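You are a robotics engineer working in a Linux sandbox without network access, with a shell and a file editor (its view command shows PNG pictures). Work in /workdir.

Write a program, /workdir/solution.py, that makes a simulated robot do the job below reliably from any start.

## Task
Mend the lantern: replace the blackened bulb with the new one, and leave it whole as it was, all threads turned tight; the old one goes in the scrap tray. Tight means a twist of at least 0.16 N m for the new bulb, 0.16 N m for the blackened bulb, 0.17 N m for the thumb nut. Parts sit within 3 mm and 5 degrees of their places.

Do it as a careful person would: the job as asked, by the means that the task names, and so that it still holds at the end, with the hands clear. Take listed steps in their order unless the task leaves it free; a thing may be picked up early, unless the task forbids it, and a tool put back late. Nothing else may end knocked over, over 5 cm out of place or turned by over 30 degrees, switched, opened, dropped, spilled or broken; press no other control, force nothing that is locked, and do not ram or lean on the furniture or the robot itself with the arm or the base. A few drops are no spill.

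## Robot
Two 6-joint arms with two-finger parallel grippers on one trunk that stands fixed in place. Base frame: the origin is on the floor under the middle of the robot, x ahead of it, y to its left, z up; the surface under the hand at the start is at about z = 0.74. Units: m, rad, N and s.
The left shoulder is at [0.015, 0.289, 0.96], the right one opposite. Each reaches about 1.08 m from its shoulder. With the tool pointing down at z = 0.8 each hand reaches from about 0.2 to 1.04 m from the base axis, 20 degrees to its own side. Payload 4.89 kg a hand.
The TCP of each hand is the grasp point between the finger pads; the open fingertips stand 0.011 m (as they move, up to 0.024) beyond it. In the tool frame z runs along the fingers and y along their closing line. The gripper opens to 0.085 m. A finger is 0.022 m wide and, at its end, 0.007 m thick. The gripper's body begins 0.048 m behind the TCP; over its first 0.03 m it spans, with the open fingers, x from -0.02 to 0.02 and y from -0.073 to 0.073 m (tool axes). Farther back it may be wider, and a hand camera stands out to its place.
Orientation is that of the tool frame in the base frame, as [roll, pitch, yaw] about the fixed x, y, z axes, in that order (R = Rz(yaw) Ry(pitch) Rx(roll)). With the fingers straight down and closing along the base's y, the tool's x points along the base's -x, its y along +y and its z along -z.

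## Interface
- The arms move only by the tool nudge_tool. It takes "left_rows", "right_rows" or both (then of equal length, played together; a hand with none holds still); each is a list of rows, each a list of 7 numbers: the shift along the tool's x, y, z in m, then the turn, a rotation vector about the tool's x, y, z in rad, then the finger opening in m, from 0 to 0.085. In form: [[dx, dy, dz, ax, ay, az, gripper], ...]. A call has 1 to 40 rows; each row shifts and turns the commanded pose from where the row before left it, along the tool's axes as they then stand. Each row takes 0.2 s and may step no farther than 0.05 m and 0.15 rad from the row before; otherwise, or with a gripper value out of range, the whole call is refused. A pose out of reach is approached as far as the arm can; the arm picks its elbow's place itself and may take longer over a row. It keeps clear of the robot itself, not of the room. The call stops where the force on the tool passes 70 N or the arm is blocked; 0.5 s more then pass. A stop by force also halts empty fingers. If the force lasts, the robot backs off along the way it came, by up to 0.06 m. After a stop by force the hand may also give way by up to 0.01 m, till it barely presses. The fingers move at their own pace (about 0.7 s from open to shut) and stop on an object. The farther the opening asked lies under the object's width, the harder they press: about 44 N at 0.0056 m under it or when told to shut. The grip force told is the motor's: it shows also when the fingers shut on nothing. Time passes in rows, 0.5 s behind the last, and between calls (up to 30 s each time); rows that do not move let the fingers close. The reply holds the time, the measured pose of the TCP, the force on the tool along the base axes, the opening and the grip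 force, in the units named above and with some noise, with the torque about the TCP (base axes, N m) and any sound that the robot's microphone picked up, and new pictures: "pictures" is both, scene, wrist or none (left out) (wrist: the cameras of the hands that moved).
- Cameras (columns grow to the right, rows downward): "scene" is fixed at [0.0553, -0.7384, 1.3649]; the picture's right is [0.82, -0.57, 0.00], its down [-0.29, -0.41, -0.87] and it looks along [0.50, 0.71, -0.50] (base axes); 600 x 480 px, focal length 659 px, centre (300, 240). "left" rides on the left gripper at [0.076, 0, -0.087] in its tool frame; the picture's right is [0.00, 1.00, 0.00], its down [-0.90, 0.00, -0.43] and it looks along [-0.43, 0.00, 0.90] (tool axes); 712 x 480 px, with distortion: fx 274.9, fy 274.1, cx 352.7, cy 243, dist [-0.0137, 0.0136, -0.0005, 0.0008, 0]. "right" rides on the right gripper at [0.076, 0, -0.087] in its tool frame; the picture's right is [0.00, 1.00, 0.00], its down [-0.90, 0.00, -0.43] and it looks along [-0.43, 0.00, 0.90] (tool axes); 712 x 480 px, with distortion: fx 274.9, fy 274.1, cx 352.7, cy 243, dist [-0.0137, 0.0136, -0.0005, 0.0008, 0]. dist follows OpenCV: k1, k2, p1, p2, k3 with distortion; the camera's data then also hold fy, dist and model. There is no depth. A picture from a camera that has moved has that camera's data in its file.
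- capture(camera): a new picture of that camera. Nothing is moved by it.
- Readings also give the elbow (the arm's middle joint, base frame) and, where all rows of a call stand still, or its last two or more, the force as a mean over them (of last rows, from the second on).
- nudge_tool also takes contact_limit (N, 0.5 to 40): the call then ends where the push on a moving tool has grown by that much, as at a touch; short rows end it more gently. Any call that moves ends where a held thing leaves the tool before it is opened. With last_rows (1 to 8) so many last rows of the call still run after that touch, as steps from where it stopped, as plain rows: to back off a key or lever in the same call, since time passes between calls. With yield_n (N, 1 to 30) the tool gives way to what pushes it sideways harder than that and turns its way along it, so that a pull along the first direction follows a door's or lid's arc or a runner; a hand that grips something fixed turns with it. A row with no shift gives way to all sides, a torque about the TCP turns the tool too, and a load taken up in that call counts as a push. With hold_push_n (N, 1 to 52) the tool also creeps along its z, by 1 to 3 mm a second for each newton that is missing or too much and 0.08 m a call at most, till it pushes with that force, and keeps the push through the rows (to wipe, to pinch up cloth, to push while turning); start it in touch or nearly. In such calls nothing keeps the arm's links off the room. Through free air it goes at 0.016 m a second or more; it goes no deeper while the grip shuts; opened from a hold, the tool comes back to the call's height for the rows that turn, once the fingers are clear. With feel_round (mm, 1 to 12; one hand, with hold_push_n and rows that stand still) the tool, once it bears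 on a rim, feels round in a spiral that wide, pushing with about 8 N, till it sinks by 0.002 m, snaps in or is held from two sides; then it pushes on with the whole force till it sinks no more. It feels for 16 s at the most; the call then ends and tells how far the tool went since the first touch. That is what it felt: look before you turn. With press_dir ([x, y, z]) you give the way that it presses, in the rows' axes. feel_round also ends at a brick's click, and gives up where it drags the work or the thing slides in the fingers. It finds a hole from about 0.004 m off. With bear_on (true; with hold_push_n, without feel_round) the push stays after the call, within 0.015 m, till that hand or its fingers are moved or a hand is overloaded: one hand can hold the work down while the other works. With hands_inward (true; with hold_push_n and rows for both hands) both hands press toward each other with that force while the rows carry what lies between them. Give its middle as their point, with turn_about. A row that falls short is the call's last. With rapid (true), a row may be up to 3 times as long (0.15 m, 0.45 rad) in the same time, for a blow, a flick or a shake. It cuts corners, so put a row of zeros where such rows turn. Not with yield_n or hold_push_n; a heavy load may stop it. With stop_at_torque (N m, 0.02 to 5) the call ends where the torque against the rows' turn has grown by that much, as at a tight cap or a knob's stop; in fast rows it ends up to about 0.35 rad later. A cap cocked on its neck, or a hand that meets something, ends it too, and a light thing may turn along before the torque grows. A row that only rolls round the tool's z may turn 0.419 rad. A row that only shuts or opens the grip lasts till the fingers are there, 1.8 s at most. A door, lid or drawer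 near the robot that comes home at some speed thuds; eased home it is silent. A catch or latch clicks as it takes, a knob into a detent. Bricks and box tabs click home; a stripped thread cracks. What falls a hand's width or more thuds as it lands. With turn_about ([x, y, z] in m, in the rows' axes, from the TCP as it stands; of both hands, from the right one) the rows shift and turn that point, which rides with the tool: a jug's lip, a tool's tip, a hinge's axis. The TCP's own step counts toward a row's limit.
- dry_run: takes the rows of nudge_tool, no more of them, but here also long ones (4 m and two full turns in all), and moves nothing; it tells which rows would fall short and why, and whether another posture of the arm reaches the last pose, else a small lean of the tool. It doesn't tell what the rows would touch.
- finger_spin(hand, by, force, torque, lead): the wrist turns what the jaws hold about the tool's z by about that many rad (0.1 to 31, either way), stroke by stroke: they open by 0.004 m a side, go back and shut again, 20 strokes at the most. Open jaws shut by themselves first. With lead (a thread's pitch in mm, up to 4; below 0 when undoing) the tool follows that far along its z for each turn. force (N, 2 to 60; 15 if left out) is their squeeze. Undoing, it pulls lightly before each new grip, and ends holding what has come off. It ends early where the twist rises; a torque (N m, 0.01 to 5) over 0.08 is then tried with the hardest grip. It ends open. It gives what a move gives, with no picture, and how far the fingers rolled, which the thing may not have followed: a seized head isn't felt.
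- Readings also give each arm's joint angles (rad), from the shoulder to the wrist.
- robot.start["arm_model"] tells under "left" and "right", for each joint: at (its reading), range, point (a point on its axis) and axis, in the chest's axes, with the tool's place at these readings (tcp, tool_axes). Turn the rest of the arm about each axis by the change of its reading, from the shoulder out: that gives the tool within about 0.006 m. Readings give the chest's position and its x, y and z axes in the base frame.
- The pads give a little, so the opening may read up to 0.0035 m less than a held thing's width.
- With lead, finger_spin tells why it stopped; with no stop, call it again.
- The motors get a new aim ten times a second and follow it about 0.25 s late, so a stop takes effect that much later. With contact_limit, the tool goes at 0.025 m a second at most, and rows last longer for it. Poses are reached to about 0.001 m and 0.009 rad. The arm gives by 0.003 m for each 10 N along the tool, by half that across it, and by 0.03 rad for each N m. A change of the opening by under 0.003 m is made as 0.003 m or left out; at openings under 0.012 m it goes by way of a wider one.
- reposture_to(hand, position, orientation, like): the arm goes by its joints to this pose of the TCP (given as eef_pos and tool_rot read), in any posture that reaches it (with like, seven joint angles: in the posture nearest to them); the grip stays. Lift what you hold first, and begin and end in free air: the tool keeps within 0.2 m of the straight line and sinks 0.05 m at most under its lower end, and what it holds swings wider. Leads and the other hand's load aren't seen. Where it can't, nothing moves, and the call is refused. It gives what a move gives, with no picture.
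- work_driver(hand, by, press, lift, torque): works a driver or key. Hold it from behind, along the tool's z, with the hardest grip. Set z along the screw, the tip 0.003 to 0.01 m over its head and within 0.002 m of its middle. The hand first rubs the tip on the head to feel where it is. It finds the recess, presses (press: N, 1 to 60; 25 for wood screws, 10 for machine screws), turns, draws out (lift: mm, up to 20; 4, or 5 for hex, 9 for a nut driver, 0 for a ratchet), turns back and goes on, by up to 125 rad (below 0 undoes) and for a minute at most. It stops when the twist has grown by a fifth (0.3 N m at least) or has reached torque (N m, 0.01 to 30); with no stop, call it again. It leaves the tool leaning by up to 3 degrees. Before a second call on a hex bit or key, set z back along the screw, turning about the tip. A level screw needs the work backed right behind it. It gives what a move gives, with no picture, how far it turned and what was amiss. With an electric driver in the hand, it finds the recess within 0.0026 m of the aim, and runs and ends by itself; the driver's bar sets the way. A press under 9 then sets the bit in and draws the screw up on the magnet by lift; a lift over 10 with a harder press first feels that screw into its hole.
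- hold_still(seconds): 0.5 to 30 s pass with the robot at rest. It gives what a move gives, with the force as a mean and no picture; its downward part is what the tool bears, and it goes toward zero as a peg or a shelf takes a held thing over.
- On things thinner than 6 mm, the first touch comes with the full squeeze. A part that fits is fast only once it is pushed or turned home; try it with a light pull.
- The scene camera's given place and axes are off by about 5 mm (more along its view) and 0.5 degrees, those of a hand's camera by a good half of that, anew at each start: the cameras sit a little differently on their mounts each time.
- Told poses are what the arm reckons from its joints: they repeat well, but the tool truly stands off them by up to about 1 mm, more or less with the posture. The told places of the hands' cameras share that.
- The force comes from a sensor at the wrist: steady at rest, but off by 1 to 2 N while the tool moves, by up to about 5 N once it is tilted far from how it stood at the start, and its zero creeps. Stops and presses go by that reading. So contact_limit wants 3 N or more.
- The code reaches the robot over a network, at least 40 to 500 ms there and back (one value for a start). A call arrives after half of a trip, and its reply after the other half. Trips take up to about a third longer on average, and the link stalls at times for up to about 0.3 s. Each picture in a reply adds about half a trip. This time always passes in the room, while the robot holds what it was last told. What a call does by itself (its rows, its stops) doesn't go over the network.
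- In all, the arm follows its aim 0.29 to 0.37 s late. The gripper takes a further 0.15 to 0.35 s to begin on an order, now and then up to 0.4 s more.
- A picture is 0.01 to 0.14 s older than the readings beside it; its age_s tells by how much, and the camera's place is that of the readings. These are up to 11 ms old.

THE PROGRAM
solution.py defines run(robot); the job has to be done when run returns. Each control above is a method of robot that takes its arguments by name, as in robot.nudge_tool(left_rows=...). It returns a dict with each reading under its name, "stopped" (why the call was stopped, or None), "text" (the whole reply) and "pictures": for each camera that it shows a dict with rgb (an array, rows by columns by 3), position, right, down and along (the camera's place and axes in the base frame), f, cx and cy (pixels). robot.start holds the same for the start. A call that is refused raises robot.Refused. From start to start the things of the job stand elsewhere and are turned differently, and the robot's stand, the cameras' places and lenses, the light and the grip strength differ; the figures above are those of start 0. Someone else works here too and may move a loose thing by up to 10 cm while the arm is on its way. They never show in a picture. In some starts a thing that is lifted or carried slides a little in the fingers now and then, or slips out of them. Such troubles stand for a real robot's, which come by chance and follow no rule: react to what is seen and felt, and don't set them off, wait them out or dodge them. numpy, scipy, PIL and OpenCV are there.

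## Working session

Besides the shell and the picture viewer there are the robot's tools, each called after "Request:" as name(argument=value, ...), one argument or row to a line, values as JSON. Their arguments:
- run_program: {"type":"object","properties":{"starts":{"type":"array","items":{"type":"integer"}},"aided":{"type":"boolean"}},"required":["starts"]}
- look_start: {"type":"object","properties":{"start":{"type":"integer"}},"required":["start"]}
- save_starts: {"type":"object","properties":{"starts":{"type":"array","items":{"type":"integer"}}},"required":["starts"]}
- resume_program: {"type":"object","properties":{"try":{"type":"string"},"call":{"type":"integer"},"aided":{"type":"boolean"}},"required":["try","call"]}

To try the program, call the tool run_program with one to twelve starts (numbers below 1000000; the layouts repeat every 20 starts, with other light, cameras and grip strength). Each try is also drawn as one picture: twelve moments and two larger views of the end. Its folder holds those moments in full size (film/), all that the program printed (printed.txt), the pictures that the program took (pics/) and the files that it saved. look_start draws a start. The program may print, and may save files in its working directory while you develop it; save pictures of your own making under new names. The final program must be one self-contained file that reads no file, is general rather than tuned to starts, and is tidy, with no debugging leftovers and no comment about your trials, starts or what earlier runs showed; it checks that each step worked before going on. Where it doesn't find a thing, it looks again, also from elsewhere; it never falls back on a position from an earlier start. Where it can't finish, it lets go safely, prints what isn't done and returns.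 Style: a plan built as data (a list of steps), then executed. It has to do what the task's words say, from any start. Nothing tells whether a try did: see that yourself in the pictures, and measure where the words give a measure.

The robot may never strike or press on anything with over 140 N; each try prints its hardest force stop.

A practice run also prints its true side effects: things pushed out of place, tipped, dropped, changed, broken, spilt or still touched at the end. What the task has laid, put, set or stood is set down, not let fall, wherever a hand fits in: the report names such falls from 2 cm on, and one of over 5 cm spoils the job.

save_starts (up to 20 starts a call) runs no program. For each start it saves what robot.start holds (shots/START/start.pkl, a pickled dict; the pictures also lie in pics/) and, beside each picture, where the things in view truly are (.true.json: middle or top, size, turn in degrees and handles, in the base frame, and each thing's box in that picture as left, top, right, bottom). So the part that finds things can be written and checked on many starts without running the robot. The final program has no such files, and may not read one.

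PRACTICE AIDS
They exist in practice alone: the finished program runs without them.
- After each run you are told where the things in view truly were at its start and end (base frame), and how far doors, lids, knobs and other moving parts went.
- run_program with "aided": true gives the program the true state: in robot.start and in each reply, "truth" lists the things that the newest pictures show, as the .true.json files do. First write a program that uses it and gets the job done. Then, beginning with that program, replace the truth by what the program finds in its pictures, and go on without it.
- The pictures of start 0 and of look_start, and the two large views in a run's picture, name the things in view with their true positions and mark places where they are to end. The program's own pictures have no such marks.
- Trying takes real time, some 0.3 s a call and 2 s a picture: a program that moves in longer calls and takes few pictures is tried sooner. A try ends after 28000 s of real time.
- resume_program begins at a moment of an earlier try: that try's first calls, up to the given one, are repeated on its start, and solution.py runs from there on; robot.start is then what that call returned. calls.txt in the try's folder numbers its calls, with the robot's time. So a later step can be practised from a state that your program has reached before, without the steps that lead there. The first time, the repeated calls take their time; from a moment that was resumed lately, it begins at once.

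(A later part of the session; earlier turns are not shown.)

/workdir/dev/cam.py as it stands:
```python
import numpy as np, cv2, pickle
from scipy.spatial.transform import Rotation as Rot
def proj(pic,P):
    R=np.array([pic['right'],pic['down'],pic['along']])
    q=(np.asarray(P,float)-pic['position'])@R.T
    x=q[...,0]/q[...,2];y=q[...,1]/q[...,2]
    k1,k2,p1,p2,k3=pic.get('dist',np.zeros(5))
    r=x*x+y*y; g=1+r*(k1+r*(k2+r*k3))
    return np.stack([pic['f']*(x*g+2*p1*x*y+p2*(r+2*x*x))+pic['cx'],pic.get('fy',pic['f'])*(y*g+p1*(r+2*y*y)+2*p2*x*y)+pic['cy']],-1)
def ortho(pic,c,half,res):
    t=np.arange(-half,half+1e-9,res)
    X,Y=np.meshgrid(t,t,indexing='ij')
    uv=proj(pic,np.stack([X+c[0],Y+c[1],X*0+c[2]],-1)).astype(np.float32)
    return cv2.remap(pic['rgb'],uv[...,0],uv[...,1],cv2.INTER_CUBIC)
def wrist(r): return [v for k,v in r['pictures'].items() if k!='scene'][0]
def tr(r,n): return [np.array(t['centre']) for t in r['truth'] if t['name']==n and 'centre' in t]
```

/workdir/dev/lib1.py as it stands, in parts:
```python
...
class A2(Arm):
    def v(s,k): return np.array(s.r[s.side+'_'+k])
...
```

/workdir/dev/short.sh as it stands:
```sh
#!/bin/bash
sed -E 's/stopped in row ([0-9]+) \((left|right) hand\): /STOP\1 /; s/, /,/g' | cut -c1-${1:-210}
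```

View /workdir/dev/v.png

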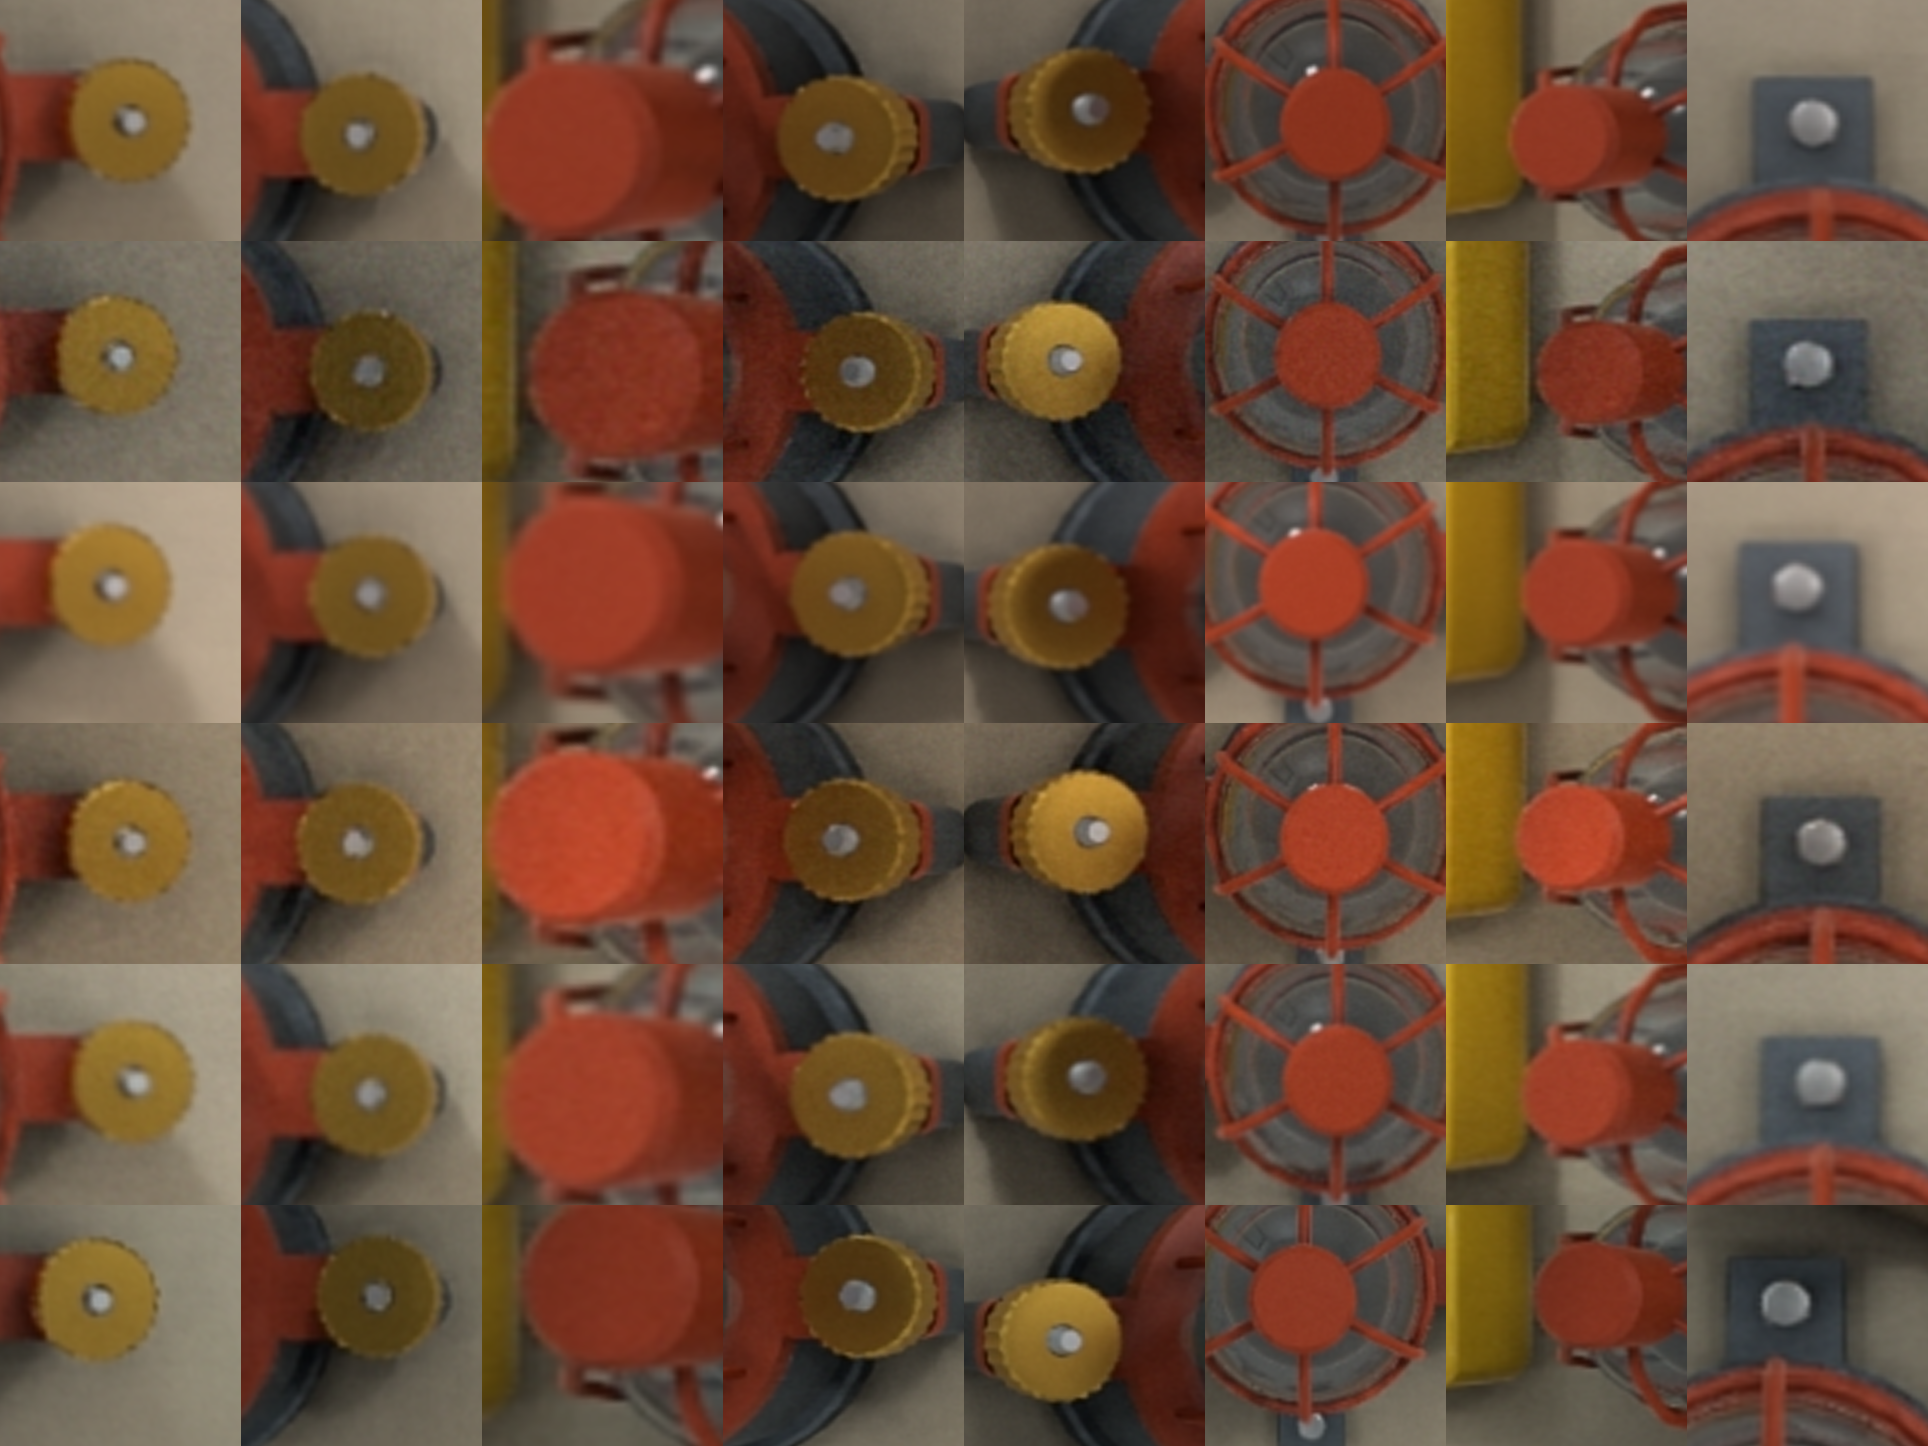

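```bash
cd /workdir && python - <<'E'
import sys; sys.path.insert(0,'dev')
from cam import *
np.set_printoptions(precision=2,suppress=True,linewidth=200)
for s in range(20):
    r=pickle.load(open(f'shots/{s}/start.pkl','rb'))
    print(s,[(k[0],round(v['f']),round(float(v.get('dist',[0])[0]),2)) for k,v in r['pictures'].items()],np.array(r['left_eef_pos']),np.array(r['right_eef_pos']),np.array(r['left_tool_rot']))
def col(p,c,h=0.003): return np.median(ortho(p,c,h,0.0005).reshape(-1,3),0)
for s in (1,2,3,4,5,7,8,12,14,15,17,18):
    d=dict(pickle.load(open(f'runs/005_start{s}/log.pkl','rb')))
    r=d['survey'];p=wrist(r)
    L=tr(r,'caged glass')[0]*[1,1,0]
    T=col(p,L+[0,.16,.74],.03)
    def f(c): c=c/T; return '%.2f|%.2f %.2f'%(c[1],c[0]/c[1],c[2]/c[1])
    B=tr(r,'new bulb')[0];H=tr(r,'bulb holder')[0]
    print(s,T,'%.2f %.2f'%(T[0]/T[1],T[2]/T[1]),'red',f(col(p,L+[0,0,.878])),'nut',f(col(wrist(d['top']),L+[0,.062,.789],.007)),'tray',f(col(p,tr(r,'scrap tray')[0]*[1,1,0]+[0,0,.744],.02)),'bulb',f(col(p,B+[0,0,.0145],.012)),'wood',f(col(p,H*[1,1,0]+[0,0,.76]+(H-B)*[.25,.25,0],.003)),'tape',f(col(p,L+[0,.235,.74],.002)))
E
```

```text
0 [('s', 659, 0.0), ('r', 275, -0.01), ('l', 275, -0.01)] [0.55 0.11 1.05] [ 0.53 -0.34  1.04] [-3.14  0.    3.14]
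1 [('s', 647, 0.0), ('r', 275, -0.01), ('l', 275, -0.01)] [0.62 0.43 1.08] [ 0.55 -0.09  1.02] [-3.14  0.   -3.14]
2 [('s', 651, 0.0), ('r', 275, -0.01), ('l', 275, -0.01)] [0.62 0.32 1.02] [ 0.61 -0.22  1.03] [3.14 0.   3.14]
3 [('s', 659, 0.0), ('r', 275, -0.01), ('l', 275, -0.01)] [0.54 0.14 1.01] [ 0.59 -0.27  1.06] [-3.14  0.   -3.14]
4 [('s', 632, 0.0), ('r', 275, -0.01), ('l', 275, -0.01)] [0.63 0.37 1.02] [ 0.6  -0.3   1.04] [-3.14  0.   -3.14]
5 [('s', 637, 0.0), ('r', 275, -0.01), ('l', 275, -0.01)] [0.68 0.35 1.09] [ 0.52 -0.2   1.1 ] [3.14 0.   3.14]
6 [('s', 659, 0.0), ('r', 275, -0.01), ('l', 275, -0.01)] [0.61 0.34 1.  ] [ 0.52 -0.2   1.  ] [ 3.14  0.   -3.14]
7 [('s', 626, 0.0), ('r', 275, -0.01), ('l', 275, -0.01)] [0.51 0.36 1.  ] [ 0.55 -0.11  1.02] [-3.14  0.    3.14]
8 [('s', 441, 0.0), ('r', 275, -0.01), ('l', 275, -0.01)] [0.55 0.35 1.04] [ 0.55 -0.13  1.01] [-3.14  0.    3.14]
9 [('s', 659, 0.0), ('r', 275, -0.01), ('l', 275, -0.01)] [0.65 0.24 1.  ] [ 0.58 -0.25  1.06] [3.14 0.   3.14]
10 [('s', 659, 0.0), ('r', 275, -0.01), ('l', 275, -0.01)] [0.56 0.31 1.09] [ 0.53 -0.18  1.05] [3.14 0.   3.14]
11 [('s', 515, 0.0), ('r', 275, -0.01), ('l', 275, -0.01)] [0.66 0.27 1.01] [ 0.6  -0.21  1.1 ] [ 3.14 -0.    3.14]
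12 [('s', 581, 0.0), ('r', 275, -0.01), ('l', 275, -0.01)] [0.57 0.19 1.03] [ 0.67 -0.38  1.03] [ 3.14  0.   -3.14]
13 [('s', 571, 0.0), ('r', 275, -0.01), ('l', 275, -0.01)] [0.55 0.29 1.08] [ 0.53 -0.17  1.02] [-3.14  0.   -3.14]
14 [('s', 580, 0.0), ('r', 275, -0.01), ('l', 275, -0.01)] [0.65 0.22 1.06] [ 0.7  -0.39  1.04] [ 3.14  0.   -3.14]
15 [('s', 659, 0.0), ('r', 275, -0.01), ('l', 275, -0.01)] [0.54 0.16 1.1 ] [ 0.52 -0.3   1.07] [3.14 0.   3.14]
16 [('s', 609, 0.0), ('r', 275, -0.01), ('l', 275, -0.01)] [0.67 0.13 1.  ] [ 0.68 -0.38  1.  ] [-3.14 -0.   -3.14]
17 [('s', 610, 0.0), ('r', 275, -0.01), ('l', 275, -0.01)] [0.57 0.33 1.01] [ 0.58 -0.16  1.06] [-3.14  0.    3.14]
18 [('s', 659, 0.0), ('r', 275, -0.01), ('l', 275, -0.01)] [0.58 0.18 1.09] [ 0.65 -0.3   1.06] [3.14 0.   3.14]
19 [('s', 659, 0.0), ('r', 275, -0.01), ('l', 275, -0.01)] [0.64 0.47 1.02] [ 0.59 -0.06  1.05] [-3.14  0.   -3.14]
1 [172. 157. 136.] 1.10 0.87 red 0.43|2.38 0.71 nut 0.62|1.20 0.46 tray 0.89|1.17 0.22 bulb 1.33|0.93 1.12 wood 0.65|1.21 0.79 tape 1.00|1.00 1.00
2 [207. 183. 151.] 1.13 0.83 red 0.44|2.32 0.72 nut 0.54|1.20 0.45 tray 0.92|1.18 0.22 bulb 1.36|0.90 1.11 wood 0.64|1.21 0.77 tape 1.01|1.02 0.77
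3 [170. 161. 143.] 1.06 0.89 red 0.45|2.34 0.71 nut 0.63|1.21 0.48 tray 0.94|1.17 0.23 bulb 1.12|0.95 1.10 wood 0.47|1.21 0.80 tape 1.01|1.01 0.99
4 [174. 161. 138.] 1.08 0.86 red 0.42|2.38 0.74 nut 0.62|1.22 0.47 tray 0.93|1.18 0.21 bulb 1.06|0.93 1.11 wood 0.42|1.21 0.79 tape 0.98|1.05 0.63
5 [185. 167. 140.] 1.11 0.84 red 0.43|2.31 0.71 nut 0.71|1.20 0.49 tray 0.90|1.18 0.22 bulb 1.37|0.93 1.12 wood 0.71|1.19 0.79 tape 1.00|1.01 0.99
7 [181. 167. 144.] 1.08 0.86 red 0.43|2.38 0.72 nut 0.71|1.19 0.50 tray 0.88|1.18 0.24 bulb 1.33|0.94 1.12 wood 0.52|1.23 0.79 tape 0.92|1.06 0.61
8 [170. 153. 132.] 1.11 0.86 red 0.43|2.36 0.70 nut 0.73|1.20 0.49 tray 0.92|1.18 0.22 bulb 1.22|0.94 1.11 wood 0.60|1.21 0.81 tape 1.00|1.01 0.98
12 [196. 176. 148.] 1.11 0.84 red 0.44|2.33 0.70 nut 0.59|1.20 0.46 tray 0.85|1.18 0.24 bulb 1.11|0.94 1.10 wood 0.49|1.21 0.79 tape 0.97|1.00 1.00
14 [175. 162. 138.] 1.08 0.85 red 0.43|2.35 0.71 nut 0.67|1.20 0.46 tray 0.95|1.18 0.22 bulb 1.12|0.94 1.11 wood 0.55|1.22 0.82 tape 1.01|1.02 1.01
15 [188. 176. 154.] 1.07 0.88 red 0.44|2.37 0.73 nut 0.69|1.19 0.48 tray 0.91|1.18 0.24 bulb 1.06|0.95 1.09 wood 0.53|1.20 0.81 tape 1.02|1.00 1.00
17 [171. 161. 139.] 1.06 0.86 red 0.42|2.40 0.73 nut 0.68|1.20 0.47 tray 0.92|1.18 0.23 bulb 1.32|0.94 1.13 wood 0.75|1.18 0.80 tape 0.99|1.00 1.00
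18 [151. 145. 127.] 1.04 0.88 red 0.48|2.17 0.75 nut 0.74|1.18 0.50 tray 0.80|1.20 0.25 bulb 1.22|0.94 1.10 wood 0.50|1.21 0.80 tape 0.90|1.03 0.75
```

```bash
cd /workdir && head -24 runs/007_start12/log.txt | dev/short.sh 190; python - <<'E'
import pickle
d=pickle.load(open('runs/007_start12/log.pkl','rb'))
print(d[2][1]['text'][:1500])
print([k for k in d[2][1]])
E
tail -30 runs/007_start12/printed.txt | cut -c1-250
```

```text
first t=17 [0.6627,0.0517,0.8025] yaw=2.166 F=[-4.2,-1.5,2.5] M=[0.04,-0.01,-0.04] w=0.0241 g=43.8  ([0.663,0.052,0.782],-22.0,0) ([0.663,-0.072,0.782],-90.0,0)
pull 1 t=18 [0.6627,0.0517,0.8025] yaw=2.166 F=[-3.0,-0.6,-3.6] M=[0.07,-0.05,-0.04] w=0.0241 g=43.9  ([0.663,0.052,0.782],-22.0,0) ([0.663,-0.072,0.782],-90.0,0)
undo 5 t=32 [0.6624,0.0524,0.8036] yaw=2.176 F=[-3.7,-1.9,2.2] M=[0.08,0.03,-0.03] w=0.0248 g=44.4  ([0.663,0.052,0.783],-106.0,0) ([0.663,-0.072,0.782],-90.0,0)
pull 5 t=33 [0.6624,0.0524,0.8036] yaw=2.176 F=[-2.4,-1.1,-2.1] M=[0.12,-0.01,-0.02] w=0.0248 g=43.9  ([0.663,0.052,0.783],-106.0,0) ([0.663,-0.072,0.782],-90.0,0)
undo 9 t=48 [0.6624,0.0524,0.8045] yaw=2.176 F=[-5.3,0.6,1.0] M=[0.1,-0.09,-0.04] w=0.0245 g=44.0  ([0.663,0.052,0.784],167.0,0) ([0.663,-0.072,0.782],-90.0,0)
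pull 9 t=49 [0.6624,0.0524,0.8045] yaw=2.178 F=[-3.5,1.4,-3.4] M=[0.18,-0.11,-0.01] w=0.0245 g=44.3  ([0.663,0.052,0.784],167.0,0) ([0.663,-0.072,0.782],-90.0,0)
undo 13 t=63 [0.6625,0.0523,0.8058] yaw=2.178 F=[-4.3,1.2,0.1] M=[0.05,0.04,-0.04] w=0.0245 g=43.1  ([0.663,0.052,0.784],84.0,0) ([0.663,-0.072,0.782],-90.0,0)
pull 13 t=64 [0.6625,0.0523,0.8058] yaw=2.178 F=[-3.2,2.0,-4.0] M=[0.09,-0.01,-0.04] w=0.0245 g=44.3  ([0.663,0.052,0.784],84.0,0) ([0.663,-0.072,0.782],-90.0,0)
undo 17 t=79 [0.6622,0.0525,0.8069] yaw=2.168 F=[-5.1,1.3,0.3] M=[0.02,-0.07,-0.06] w=0.0248 g=43.9  ([0.663,0.052,0.785],-1.0,0) ([0.663,-0.072,0.782],-90.0,0)
pull 17 t=80 [0.6622,0.0525,0.8069] yaw=2.168 F=[-4.0,2.5,-3.2] M=[0.0,-0.14,-0.04] w=0.0248 g=43.9  ([0.663,0.052,0.785],-1.0,0) ([0.663,-0.072,0.782],-90.0,0)
undo 21 t=94 [0.6621,0.0526,0.8083] yaw=2.169 F=[-5.2,1.8,1.2] M=[-0.08,0.05,-0.03] w=0.0241 g=44.0  ([0.663,0.052,0.786],-88.0,0) ([0.663,-0.072,0.782],-90.0,0)
pull 21 t=96 [0.6621,0.0526,0.8083] yaw=2.171 F=[-3.3,3.3,-3.1] M=[-0.09,0.01,0.02] w=0.0241 g=43.4  ([0.663,0.052,0.786],-88.0,0) ([0.663,-0.072,0.782],-90.0,0)
undo 25 t=111 [0.6623,0.0523,0.8094] yaw=2.176 F=[-4.3,1.3,0.8] M=[-0.01,0.12,-0.03] w=0.0245 g=44.2  ([0.663,0.052,0.787],-172.0,0) ([0.663,-0.072,0.782],-90.0,0)
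pull 25 t=112 [0.6623,0.0523,0.8094] yaw=2.176 F=[-3.1,2.0,-2.9] M=[0.0,0.1,-0.03] w=0.0245 g=43.4  ([0.663,0.052,0.787],-172.0,0) ([0.663,-0.072,0.782],-90.0,0)
undo 29 t=126 [0.6623,0.0523,0.8105] yaw=2.178 F=[-3.7,0.4,1.1] M=[0.32,0.18,-0.06] w=0.0248 g=44.0  ([0.663,0.052,0.787],103.0,0) ([0.663,-0.072,0.782],-90.0,0)
pull 29 t=127 [0.6623,0.0523,0.8105] yaw=2.18 F=[-3.1,0.9,-2.5] M=[0.35,0.04,0.0] w=0.0248 g=43.9  ([0.663,0.052,0.788],103.0,0) ([0.663,-0.072,0.782],-90.0,0)
undo 33 t=141 [0.6629,0.0523,0.8116] yaw=2.167 F=[-1.5,0.3,0.5] M=[0.0,-0.09,-0.02] w=0.0234 g=44.2  ([0.663,0.052,0.788],16.0,0) ([0.663,-0.072,0.782],-90.0,0)
pull 33 t=142 [0.6632,0.052,0.8138] yaw=2.167 F=[-0.9,1.0,-0.2] M=[0.12,0.08,0.0] w=0.0234 g=43.9  ([0.664,0.052,0.79],16.0,0) ([0.663,-0.072,0.782],-90.0,0)
nut off t=144 [0.6636,0.0521,0.8342] yaw=1.577 F=[-0.9,-0.2,-0.3] M=[0.02,-0.14,-0.03] w=0.0234 g=44.2  ([0.664,0.052,0.81],-17.0,0) ([0.663,-0.072,0.782],-90.0,0)
nut up t=146 [0.6633,0.0516,0.9297] yaw=1.577 F=[-0.3,-0.8,-0.2] M=[0.13,-0.03,-0.03] w=0.0234 g=43.7  ([0.663,0.051,0.906],-17.0,0) ([0.663,-0.072,0.782],-90.0,0)
nut down t=152 [0.6227,0.205,0.7707] yaw=3.142 F=[-0.3,-0.1,0.8] M=[0.04,-0.09,-0.01] w=0.0234 g=43.0 STOP1 the force on the tool changed by as muc ([0.623,0.205,0.747],72.0,0) ([0.663,-0.07
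nut parked t=155 [0.6231,0.2052,0.8301] yaw=3.142 F=[-0.1,-0.9,0.8] M=[0.14,-0.02,-0.01] w=0.0448 g=0.0  ([0.623,0.205,0.747],72.0,0) ([0.663,-0.072,0.782],-90.0,0)
first t=167 [0.6622,-0.0716,0.8024] yaw=-0.974 F=[-0.3,0.2,1.1] M=[-0.02,0.04,-0.02] w=0.0241 g=43.8  ([0.623,0.205,0.747],72.0,0) ([0.663,-0.072,0.782],-21.0,0)
pull 1 t=168 [0.6622,-0.0716,0.8024] yaw=-0.974 F=[0.5,0.2,-4.3] M=[0.0,0.0,-0.02] w=0.0241 g=43.9  ([0.623,0.205,0.747],72.0,0) ([0.663,-0.072,0.782],-21.0,0)
time: 152.1
left_eef_pos: [0.4199, 0.4993, 1.1003]
left_tool_rot: [3.141, 0.0, -3.14]
left_force: [0.2, -0.3, -0.5]
left_moment: [0.04, 0.03, 0.0]
left_grip_width: 0.0851
left_grasp_force: 0.1
left_joint angles: [-0.59, -0.356, 0.0, 1.967, 1.611, 1.571, -0.588]
left_elbow: [-0.0588, 0.332, 1.3579]
right_eef_pos: [0.6227, 0.205, 0.7707]
right_tool_rot: [-3.138, 0.0, 3.142]
right_force: [-0.3, -0.1, 0.8]
right_moment: [0.04, -0.09, -0.01]
right_grip_width: 0.0234
right_grasp_force: 43.0
right_joint angles: [0.679, 1.059, 0.0, 0.918, 1.976, 1.574, 0.679]
right_elbow: [0.3439, -0.182, 1.1681]
right joints allow a turn about the tool's z of: [2.269, -3.665]
chest position: [-0.0001, 0.0, 0.96]
chest axes: [[1.0, 0.0, 0.0], [0.0, 1.0, 0.0], [0.0, 0.0, 1.0]]
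stopped in row 1 (right hand): the force on the tool changed by as much as was asked; the commanded pose now lies on the row's line, as far along as the tool got
['stopped', 'text', 'time', 'left_eef_pos', 'left_tool_rot', 'left_force', 'left_moment', 'left_grip_width', 'left_grasp_force', 'left_joint angles', 'left_elbow', 'right_eef_pos', 'right_tool_rot', 'right_force', 'right_moment', 'right_grip_width', 'right_grasp_force', 'right_joint angles', 'right_elbow', "right joints allow a turn about the tool's z of", 'chest position', 'chest axes', 'stopped in row 1 (right hand)', 'truth', 'pictures']
```

```bash
mkdir -p /workdir/src && cd /workdir
cat > src/a_head.py <<'E'
"""Mend the lantern: nuts off, cage off, change the bulb, cage on, nuts on.

One arm does the whole job and sees with its own hand camera. All lengths are in
metres, angles in radians, and places in the robot's base frame.
"""
import math
from dataclasses import dataclass

import cv2
import numpy as np
from scipy import ndimage
from scipy.optimize import least_squares
from scipy.spatial.transform import Rotation

# Sizes of the things.
BENCH = 0.74
NUT_RADIUS, NUT_HEAD, NUT_HEIGHT = 0.012, 0.009, 0.014
KNOB_RADIUS = 0.011
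CAGE_HEIGHT, EAR_THICKNESS, EAR_REACH = 0.108, 0.005, 0.062
GLOBE_RADIUS, GLOBE_OVER_FOOT = 0.0225, 0.0515

# Heights on the whole lantern.
CAGE_SEAT = BENCH + 0.030
NUT_TOP = CAGE_SEAT + EAR_THICKNESS + NUT_HEIGHT
KNOB_TOP = CAGE_SEAT + CAGE_HEIGHT
GLOBE_IN_SOCKET = CAGE_SEAT + GLOBE_OVER_FOOT
GLOBE_IN_HOLDER = BENCH + 0.004 + GLOBE_OVER_FOOT

# Colours as log(R/G) and log(B/G) against the bench's, their spreads, and the least brightness.
COLOURS = {
    "bench": (0.0, 0.0, 0.05, 0.07, 0.40),
    "red": (0.86, -0.35, 0.35, 0.45, 0.08),
    "brass": (0.20, -0.78, 0.17, 0.36, 0.12),
    "yellow": (0.17, -1.60, 0.17, 0.55, 0.20),
    "white": (-0.07, 0.11, 0.06, 0.08, 0.55),
    "wood": (0.20, -0.24, 0.09, 0.13, 0.20),
}
# Channel mixes that show one colour and hide its neighbours; they place an edge without bias.
MIXES = {"red": (1.0, -1.0, 0.0), "brass": (-0.28, 1.63, -1.35), "white": (-1.0, 0.0, 1.0)}

UP = np.array([0.0, 0.0, 1.0])


class Trouble(Exception):
    """A step did not work out."""


def at(place, z):
    """The point at height z over a place."""
    return np.array([place[0], place[1], z], float)


def heading(angle):
    return np.array([math.cos(angle), math.sin(angle), 0.0])


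def apart(a, b):
    """Distance between two places, seen from above."""
    return math.hypot(a[0] - b[0], a[1] - b[1])


def wrap(angle, period=2 * math.pi):
    return (angle + period / 2) % period - period / 2

E
cat > src/b_see.py <<'E'

# ---------------------------------------------------------------- seeing

class Camera:
    """What is learnt about one hand camera: the bench's colour in it and the error of its mount."""

    def __init__(self, picture):
        self.bench_colour = self._bench_colour(picture["rgb"])
        self.mount = np.zeros(6)

    @staticmethod
    def _bench_colour(rgb):
        pixels = cv2.blur(rgb.astype(np.float32), (5, 5))[::4, ::4].reshape(-1, 3)
        pixels = pixels[(pixels[:, 1] > 60) & (pixels.max(1) < 250)]
        tint = np.log((pixels[:, [0, 2]] + 1) / (pixels[:, [1]] + 1))
        beige = (tint[:, 0] - tint[:, 1] > 0.10) & (tint[:, 0] - tint[:, 1] < 0.45) & (tint[:, 0] > -0.03)
        pixels, tint = pixels[beige], tint[beige]
        counts, r, b = np.histogram2d(*tint.T, bins=100, range=[[-0.5, 0.5], [-0.5, 0.5]])
        i, j = np.unravel_index(ndimage.gaussian_filter(counts, 1.5).argmax(), counts.shape)
        near = np.hypot(tint[:, 0] - r[i] - 0.005, tint[:, 1] - b[j] - 0.005) < 0.035
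        return pixels[near].mean(0)


class View:
    """A picture, with the geometry to go between its pixels and the room."""

    def __init__(self, picture, camera):
        self.picture, self.camera = picture, camera
        self.rgb = picture["rgb"].astype(np.float32) / camera.bench_colour
        self._shades = {}

    def pose(self, mount=None):
        """The camera's place and its axes as rows, put right for the error of the mount."""
        mount = self.camera.mount if mount is None else mount
        told = np.array([self.picture[axis] for axis in ("right", "down", "along")], float)
        return self.picture["position"] + mount[:3] @ told, Rotation.from_rotvec(mount[3:]).as_matrix() @ told

    @property
    def eye(self):
        return self.pose()[0]

    def project(self, points, mount=None):
        eye, axes = self.pose(mount)
        local = (np.asarray(points) - eye) @ axes.T
        depth = np.maximum(local[..., 2], 1e-3)
        x, y = np.clip(local[..., 0] / depth, -2, 2), np.clip(local[..., 1] / depth, -2, 2)
        k1, k2, p1, p2, k3 = self.picture.get("dist", np.zeros(5))
        rr = x * x + y * y
        gain = 1 + rr * (k1 + rr * (k2 + rr * k3))
        u = x * gain + 2 * p1 * x * y + p2 * (rr + 2 * x * x)
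        v = y * gain + p1 * (rr + 2 * y * y) + 2 * p2 * x * y
        f = self.picture["f"]
        return np.stack([f * u + self.picture["cx"], self.picture.get("fy", f) * v + self.picture["cy"]], -1)

    def slide(self, point, z):
        """Where the line of sight through a point passes the height z."""
        eye = self.eye
        return eye + (point - eye) * (z - eye[2]) / (point[2] - eye[2])

    def colour(self, name):
        """How well each pixel fits a named colour, from 0 to 1."""
        if name not in self._shades:
            red, green, blue = cv2.split(cv2.GaussianBlur(self.rgb, (0, 0), 0.9) + 0.01)
            r, b, r_spread, b_spread, least = COLOURS[name]
            off = ((np.log(red / green) - r) / r_spread) ** 2 + ((np.log(blue / green) - b) / b_spread) ** 2
            self._shades[name] = np.clip(1.5 - off, 0, 1) * np.clip(4 * green / least - 3, 0, 1)
        return self._shades[name]

    def mix(self, name):
        return self.rgb @ np.array(MIXES[name], np.float32)

    def sample(self, image, points):
        """The image's values where a two-dimensional array of points shows; zero out of view."""
        pixels = self.project(points).astype(np.float32)
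        return cv2.remap(image.astype(np.float32), pixels[..., 0], pixels[..., 1], cv2.INTER_LINEAR)


def grid(centre, half, step):
    """A level square of points."""
    ticks = np.arange(-half, half + step / 2, step)
    x, y = np.meshgrid(ticks, ticks, indexing="ij")
    return np.stack([x, y, 0 * x], -1) + centre


def ring_mean(image, inner, outer):
    """The mean over a ring round each cell; radii in cells."""
    ticks = np.arange(-math.ceil(outer), math.ceil(outer) + 1)
    distance = np.hypot(*np.meshgrid(ticks, ticks))
    kernel = ((distance >= inner) & (distance <= outer)).astype(np.float32)
    return cv2.filter2D(image, -1, kernel / kernel.sum(), borderType=cv2.BORDER_CONSTANT)


def find_discs(view, colour, radius, centre, half, least=0.5):
    """Round patches of a colour and size on the level of centre, as (score, point), best first."""
    step = radius / 8
    points = grid(centre, half + 2 * radius, step)
    patch = view.sample(view.colour(colour), points)
    score = ring_mean(patch, 2.5, 7) - ring_mean(patch, 11, 15)
    score = cv2.GaussianBlur(score, (0, 0), 1.0)
    peaks = (score == ndimage.maximum_filter(score, 13)) & (score > least)
    found = [(float(s), p) for s, p in zip(score[peaks], points[peaks]) if apart(p, centre) < half * 1.42]
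    return sorted(found, key=lambda item: -item[0])


def fit_rim(view, colour, centre, radius, depth=0.0, axes=None, use=None, sign=1, reach=0.004):
    """Fit a circle to a coloured thing's outline and return its middle, radius and the share that fits.

    The circle lies level, or along the two given axes. With a depth it is the top of a cylinder
    whose side wall shows too. use(directions) picks the parts of the rim to go by; sign -1 fits a hole.
    """
    axes = np.eye(3)[:2] if axes is None else np.asarray(axes)
    normal = np.cross(axes[0], axes[1])
    angles = np.linspace(0, 2 * math.pi, 72, endpoint=False)
    flat = np.stack([np.cos(angles), np.sin(angles)], 1)
    if use is not None:
        flat = flat[use(flat @ axes)]
    outward, eye = flat @ axes, view.eye
    design = np.column_stack([flat, np.ones(len(flat))])
    coarse, fine = view.colour(colour), view.mix(colour)
    centre, share = np.array(centre, float), 0.0
    for image, span in ((coarse, reach), (coarse, reach / 2), (fine, 0.0012), (fine, 0.0010)):
        rim = centre + radius * outward
        if depth:
            lower = rim - depth * normal - eye
            lower = eye + lower * ((centre - eye) @ normal) / (lower @ normal)[:, None]
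            rim = np.where((((lower - rim) * outward).sum(1) > 0)[:, None], lower, rim)
        steps = np.linspace(-span - 0.001, span + 0.001, 81)
        pitch = steps[1] - steps[0]
        profiles = view.sample(image, rim[:, None] + steps[None, :, None] * outward[:, None])
        fall = -sign * ndimage.gaussian_filter1d(profiles, 0.0004 / pitch, axis=1, order=1, mode="nearest")
        fall[:, abs(steps) > span] = 0
        offsets, strength = steps[fall.argmax(1)], fall.max(1)
        valid = (strength > 0.25 * np.percentile(strength, 75)) & (abs(offsets) < span - pitch)
        weights, shift = valid.astype(float), np.zeros(3)
        for tolerance in np.geomspace(2 * span, max(0.0007, span / 3), 6):
            shift = np.linalg.solve(design.T * weights @ design + np.diag([0.1, 0.1, 0.5]), design.T @ (weights * offsets))
            weights = valid * np.clip(1 - ((offsets - design @ shift) / tolerance) ** 2, 0, 1) ** 2
        centre, radius, share = centre + shift[:2] @ axes, radius + shift[2], float(np.mean(weights > 0.2))
    return centre, radius, share


def find_nut(view, guess, half=0.012):
    """The middle of the top of the nut nearest to a guess, or None."""
    found = find_discs(view, "brass", NUT_RADIUS, guess, half)
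    for _, point in sorted(found, key=lambda item: apart(item[1], guess)):
        sight = point - view.eye
        point = point + at(sight, 0) * NUT_HEAD / 2 / abs(sight[2])
        top, radius, share = fit_rim(view, "brass", point, NUT_RADIUS, depth=NUT_HEAD)
        if share > 0.5 and abs(radius - NUT_RADIUS) < 0.0015:
            return top
    return None


def find_knob(view, guess, half=0.012):
    """The middle of the top of the cage's knob, seen from nearly straight above, or None."""
    for _, point in find_discs(view, "red", KNOB_RADIUS, guess, half, least=0.4):
        top, radius, share = fit_rim(view, "red", point, KNOB_RADIUS, depth=0.012)
        if share > 0.4 and abs(radius - KNOB_RADIUS) < 0.002:
            return top
    return None


def find_lantern(view, centre, half):
    """The two nuts of the whole lantern, the left one first, or None.

    Only the real lantern has brass discs of this size and spacing, red ears between them and a knob
    at the right height; the printed ones on the leaflet do not fit.
    """
    discs = find_discs(view, "brass", NUT_RADIUS, at(centre, NUT_TOP), half, least=0.45)[:12]
    best, best_score = None, 0.0
    for score_a, a in discs:
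        for score_b, b in discs:
            if a[1] <= b[1] or abs(apart(a, b) - 2 * EAR_REACH) > 0.007:
                continue
            middle = (a + b) / 2
            knob = view.sample(view.colour("red"), grid(at(middle, KNOB_TOP - 0.003), 0.005, 0.001)).mean()
            flanks = [view.sample(view.colour("bench"), grid(at(middle + (nut - middle) * 1.55, BENCH), 0.03, 0.003)).mean()
                      for nut in (a, b)]
            score = score_a * score_b * knob * min(1.0, 4 * max(flanks))
            if score > max(best_score, 0.15):
                best, best_score = [a, b], score
    return best


def calibrate(camera, sightings, points):
    """Find the mount's error and the true places of fixed points from their pixels in many views.

    sightings are (view, name, pixel); points maps each name to a first guess at its known height.
    Returns the better points and the typical misfit in pixels.
    """
    names = list(points)
    first = np.array([points[name] for name in names])

    def misfit(values):
        mount, shifts = values[:6], values[6:].reshape(-1, 3)
        pixels = [view.project(first[names.index(name)] + shifts[names.index(name)], mount) - pixel
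                  for view, name, pixel in sightings]
        return np.concatenate([np.ravel(pixels) / 0.3, mount[:3] / 0.004, mount[3:] / 0.008, shifts[:, 2] / 0.0003])

    start = np.concatenate([camera.mount, np.zeros(3 * len(names))])
    result = least_squares(misfit, start, loss="soft_l1", f_scale=1.5, x_scale=0.001)
    camera.mount = result.x[:6]
    better = {name: at(point, points[name][2]) for name, point in zip(names, first + result.x[6:].reshape(-1, 3))}
    return better, 0.3 * float(np.sqrt(np.mean(result.fun[:2 * len(sightings)] ** 2)))

E
cat > dev/t1.py <<'E'
import sys,pickle,time; sys.path.insert(0,'dev')
from cam import wrist,tr
exec(open('src/a_head.py').read()+open('src/b_see.py').read())
np.set_printoptions(precision=2,suppress=True,linewidth=200)
for s in (1,2,3,4,5,7,8,12,14,15,17,18):
    t0=time.time()
    d=dict(pickle.load(open(f'runs/005_start{s}/log.pkl','rb')))
    L=tr(d['survey'],'caged glass')[0]*[1,1,0]
    cam=Camera(wrist(d['survey']))
    V={k:View(wrist(r),cam) for k,r in d.items()}
    n=find_lantern(V['survey'],V['survey'].eye+[0.2,0,0],0.35)
    n=find_lantern(V['top'],(n[0]+n[1])/2,0.1)
    pts={'L':n[0],'R':n[1],'K':at((n[0]+n[1])/2,KNOB_TOP)}
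    S=[];miss=[]
    for k,names in (('top','LRK'),('topL','L'),('nutL','L'),('mid','LR'),('topR','R'),('nutR','R'),('front','LR')):
        for nm in names:
            p=(find_knob if nm=='K' else find_nut)(V[k],pts[nm])
            if p is None: miss.append(k+nm)
            else: S.append((V[k],nm,V[k].project(p)))
    pts,e=calibrate(cam,S,pts)
    print(s,'%.2f'%e,miss,'mount',cam.mount[:3]*1e3,np.degrees(cam.mount[3:]),'L',(pts['L']-L-[0,.062,0])[:2]*1e3,'R',(pts['R']-L+[0,.062,0])[:2]*1e3,'K',(pts['K']-L)[:2]*1e3,'%.1fs'%(time.time()-t0))
    if '-v' in sys.argv: print('   ',np.array([v.project(pts[nm])-px for v,nm,px in S]).T)
E
python dev/t1.py
```

```text
1 0.25 [] mount [-2.23 -1.72  1.29] [ 0.28  0.06 -0.48] L [ 0.94 -0.02] R [ 0.5  -0.49] K [0.5  0.05] 0.3s
2 0.20 ['frontR'] mount [2.13 1.41 2.38] [-0.   -0.26 -0.38] L [0.92 1.01] R [0.7  0.19] K [0.48 0.88] 0.3s
3 0.28 ['frontL'] mount [-0.32  3.   -3.09] [-0.04  0.23 -0.15] L [ 0.99 -0.46] R [ 0.76 -0.95] K [ 0.48 -0.3 ] 0.2s
4 0.20 [] mount [ 3.62 -0.01 -2.28] [ 0.07 -0.16 -0.04] L [0.57 1.21] R [0.76 0.49] K [0.42 0.87] 0.2s
5 0.28 [] mount [ 2.15 -0.1   0.93] [ 0.37  0.29 -0.17] L [-0.14 -0.07] R [-0.31 -0.69] K [-0.43 -0.17] 0.2s
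7 0.18 [] mount [ 4.61 -2.02 -6.35] [-0.11  0.22  0.01] L [-0.01  0.14] R [-0.29 -0.56] K [-0.59  0.07] 0.2s
8 0.26 [] mount [1.65 1.82 1.95] [0.09 0.09 0.1 ] L [-0.34 -0.85] R [-0.6  -1.47] K [-0.92 -1.04] 0.2s
12 0.35 [] mount [-0.88 -0.94 -0.68] [0.06 0.   0.51] L [-1.56  0.52] R [-1.69  0.07] K [-1.75  0.38] 0.2s
14 0.28 ['frontL'] mount [-3.09 -5.78  1.98] [ 0.22 -0.11  0.21] L [-0.43 -0.9 ] R [ 0.04 -1.5 ] K [-0.62 -1.66] 0.2s
15 0.37 [] mount [2.9  0.92 7.84] [ 0.29 -0.08 -0.07] L [0.16 2.28] R [0.03 1.87] K [-0.24  2.07] 0.2s
17 0.20 [] mount [-2.26  0.61  1.89] [-0.03 -0.21  0.15] L [0.49 0.93] R [0.43 0.57] K [0.42 0.66] 0.2s
18 0.30 [] mount [4.97 2.87 1.26] [0.08 0.18 0.04] L [-1.46 -0.17] R [-1.6  -0.89] K [-1.82 -0.14] 0.2s
```

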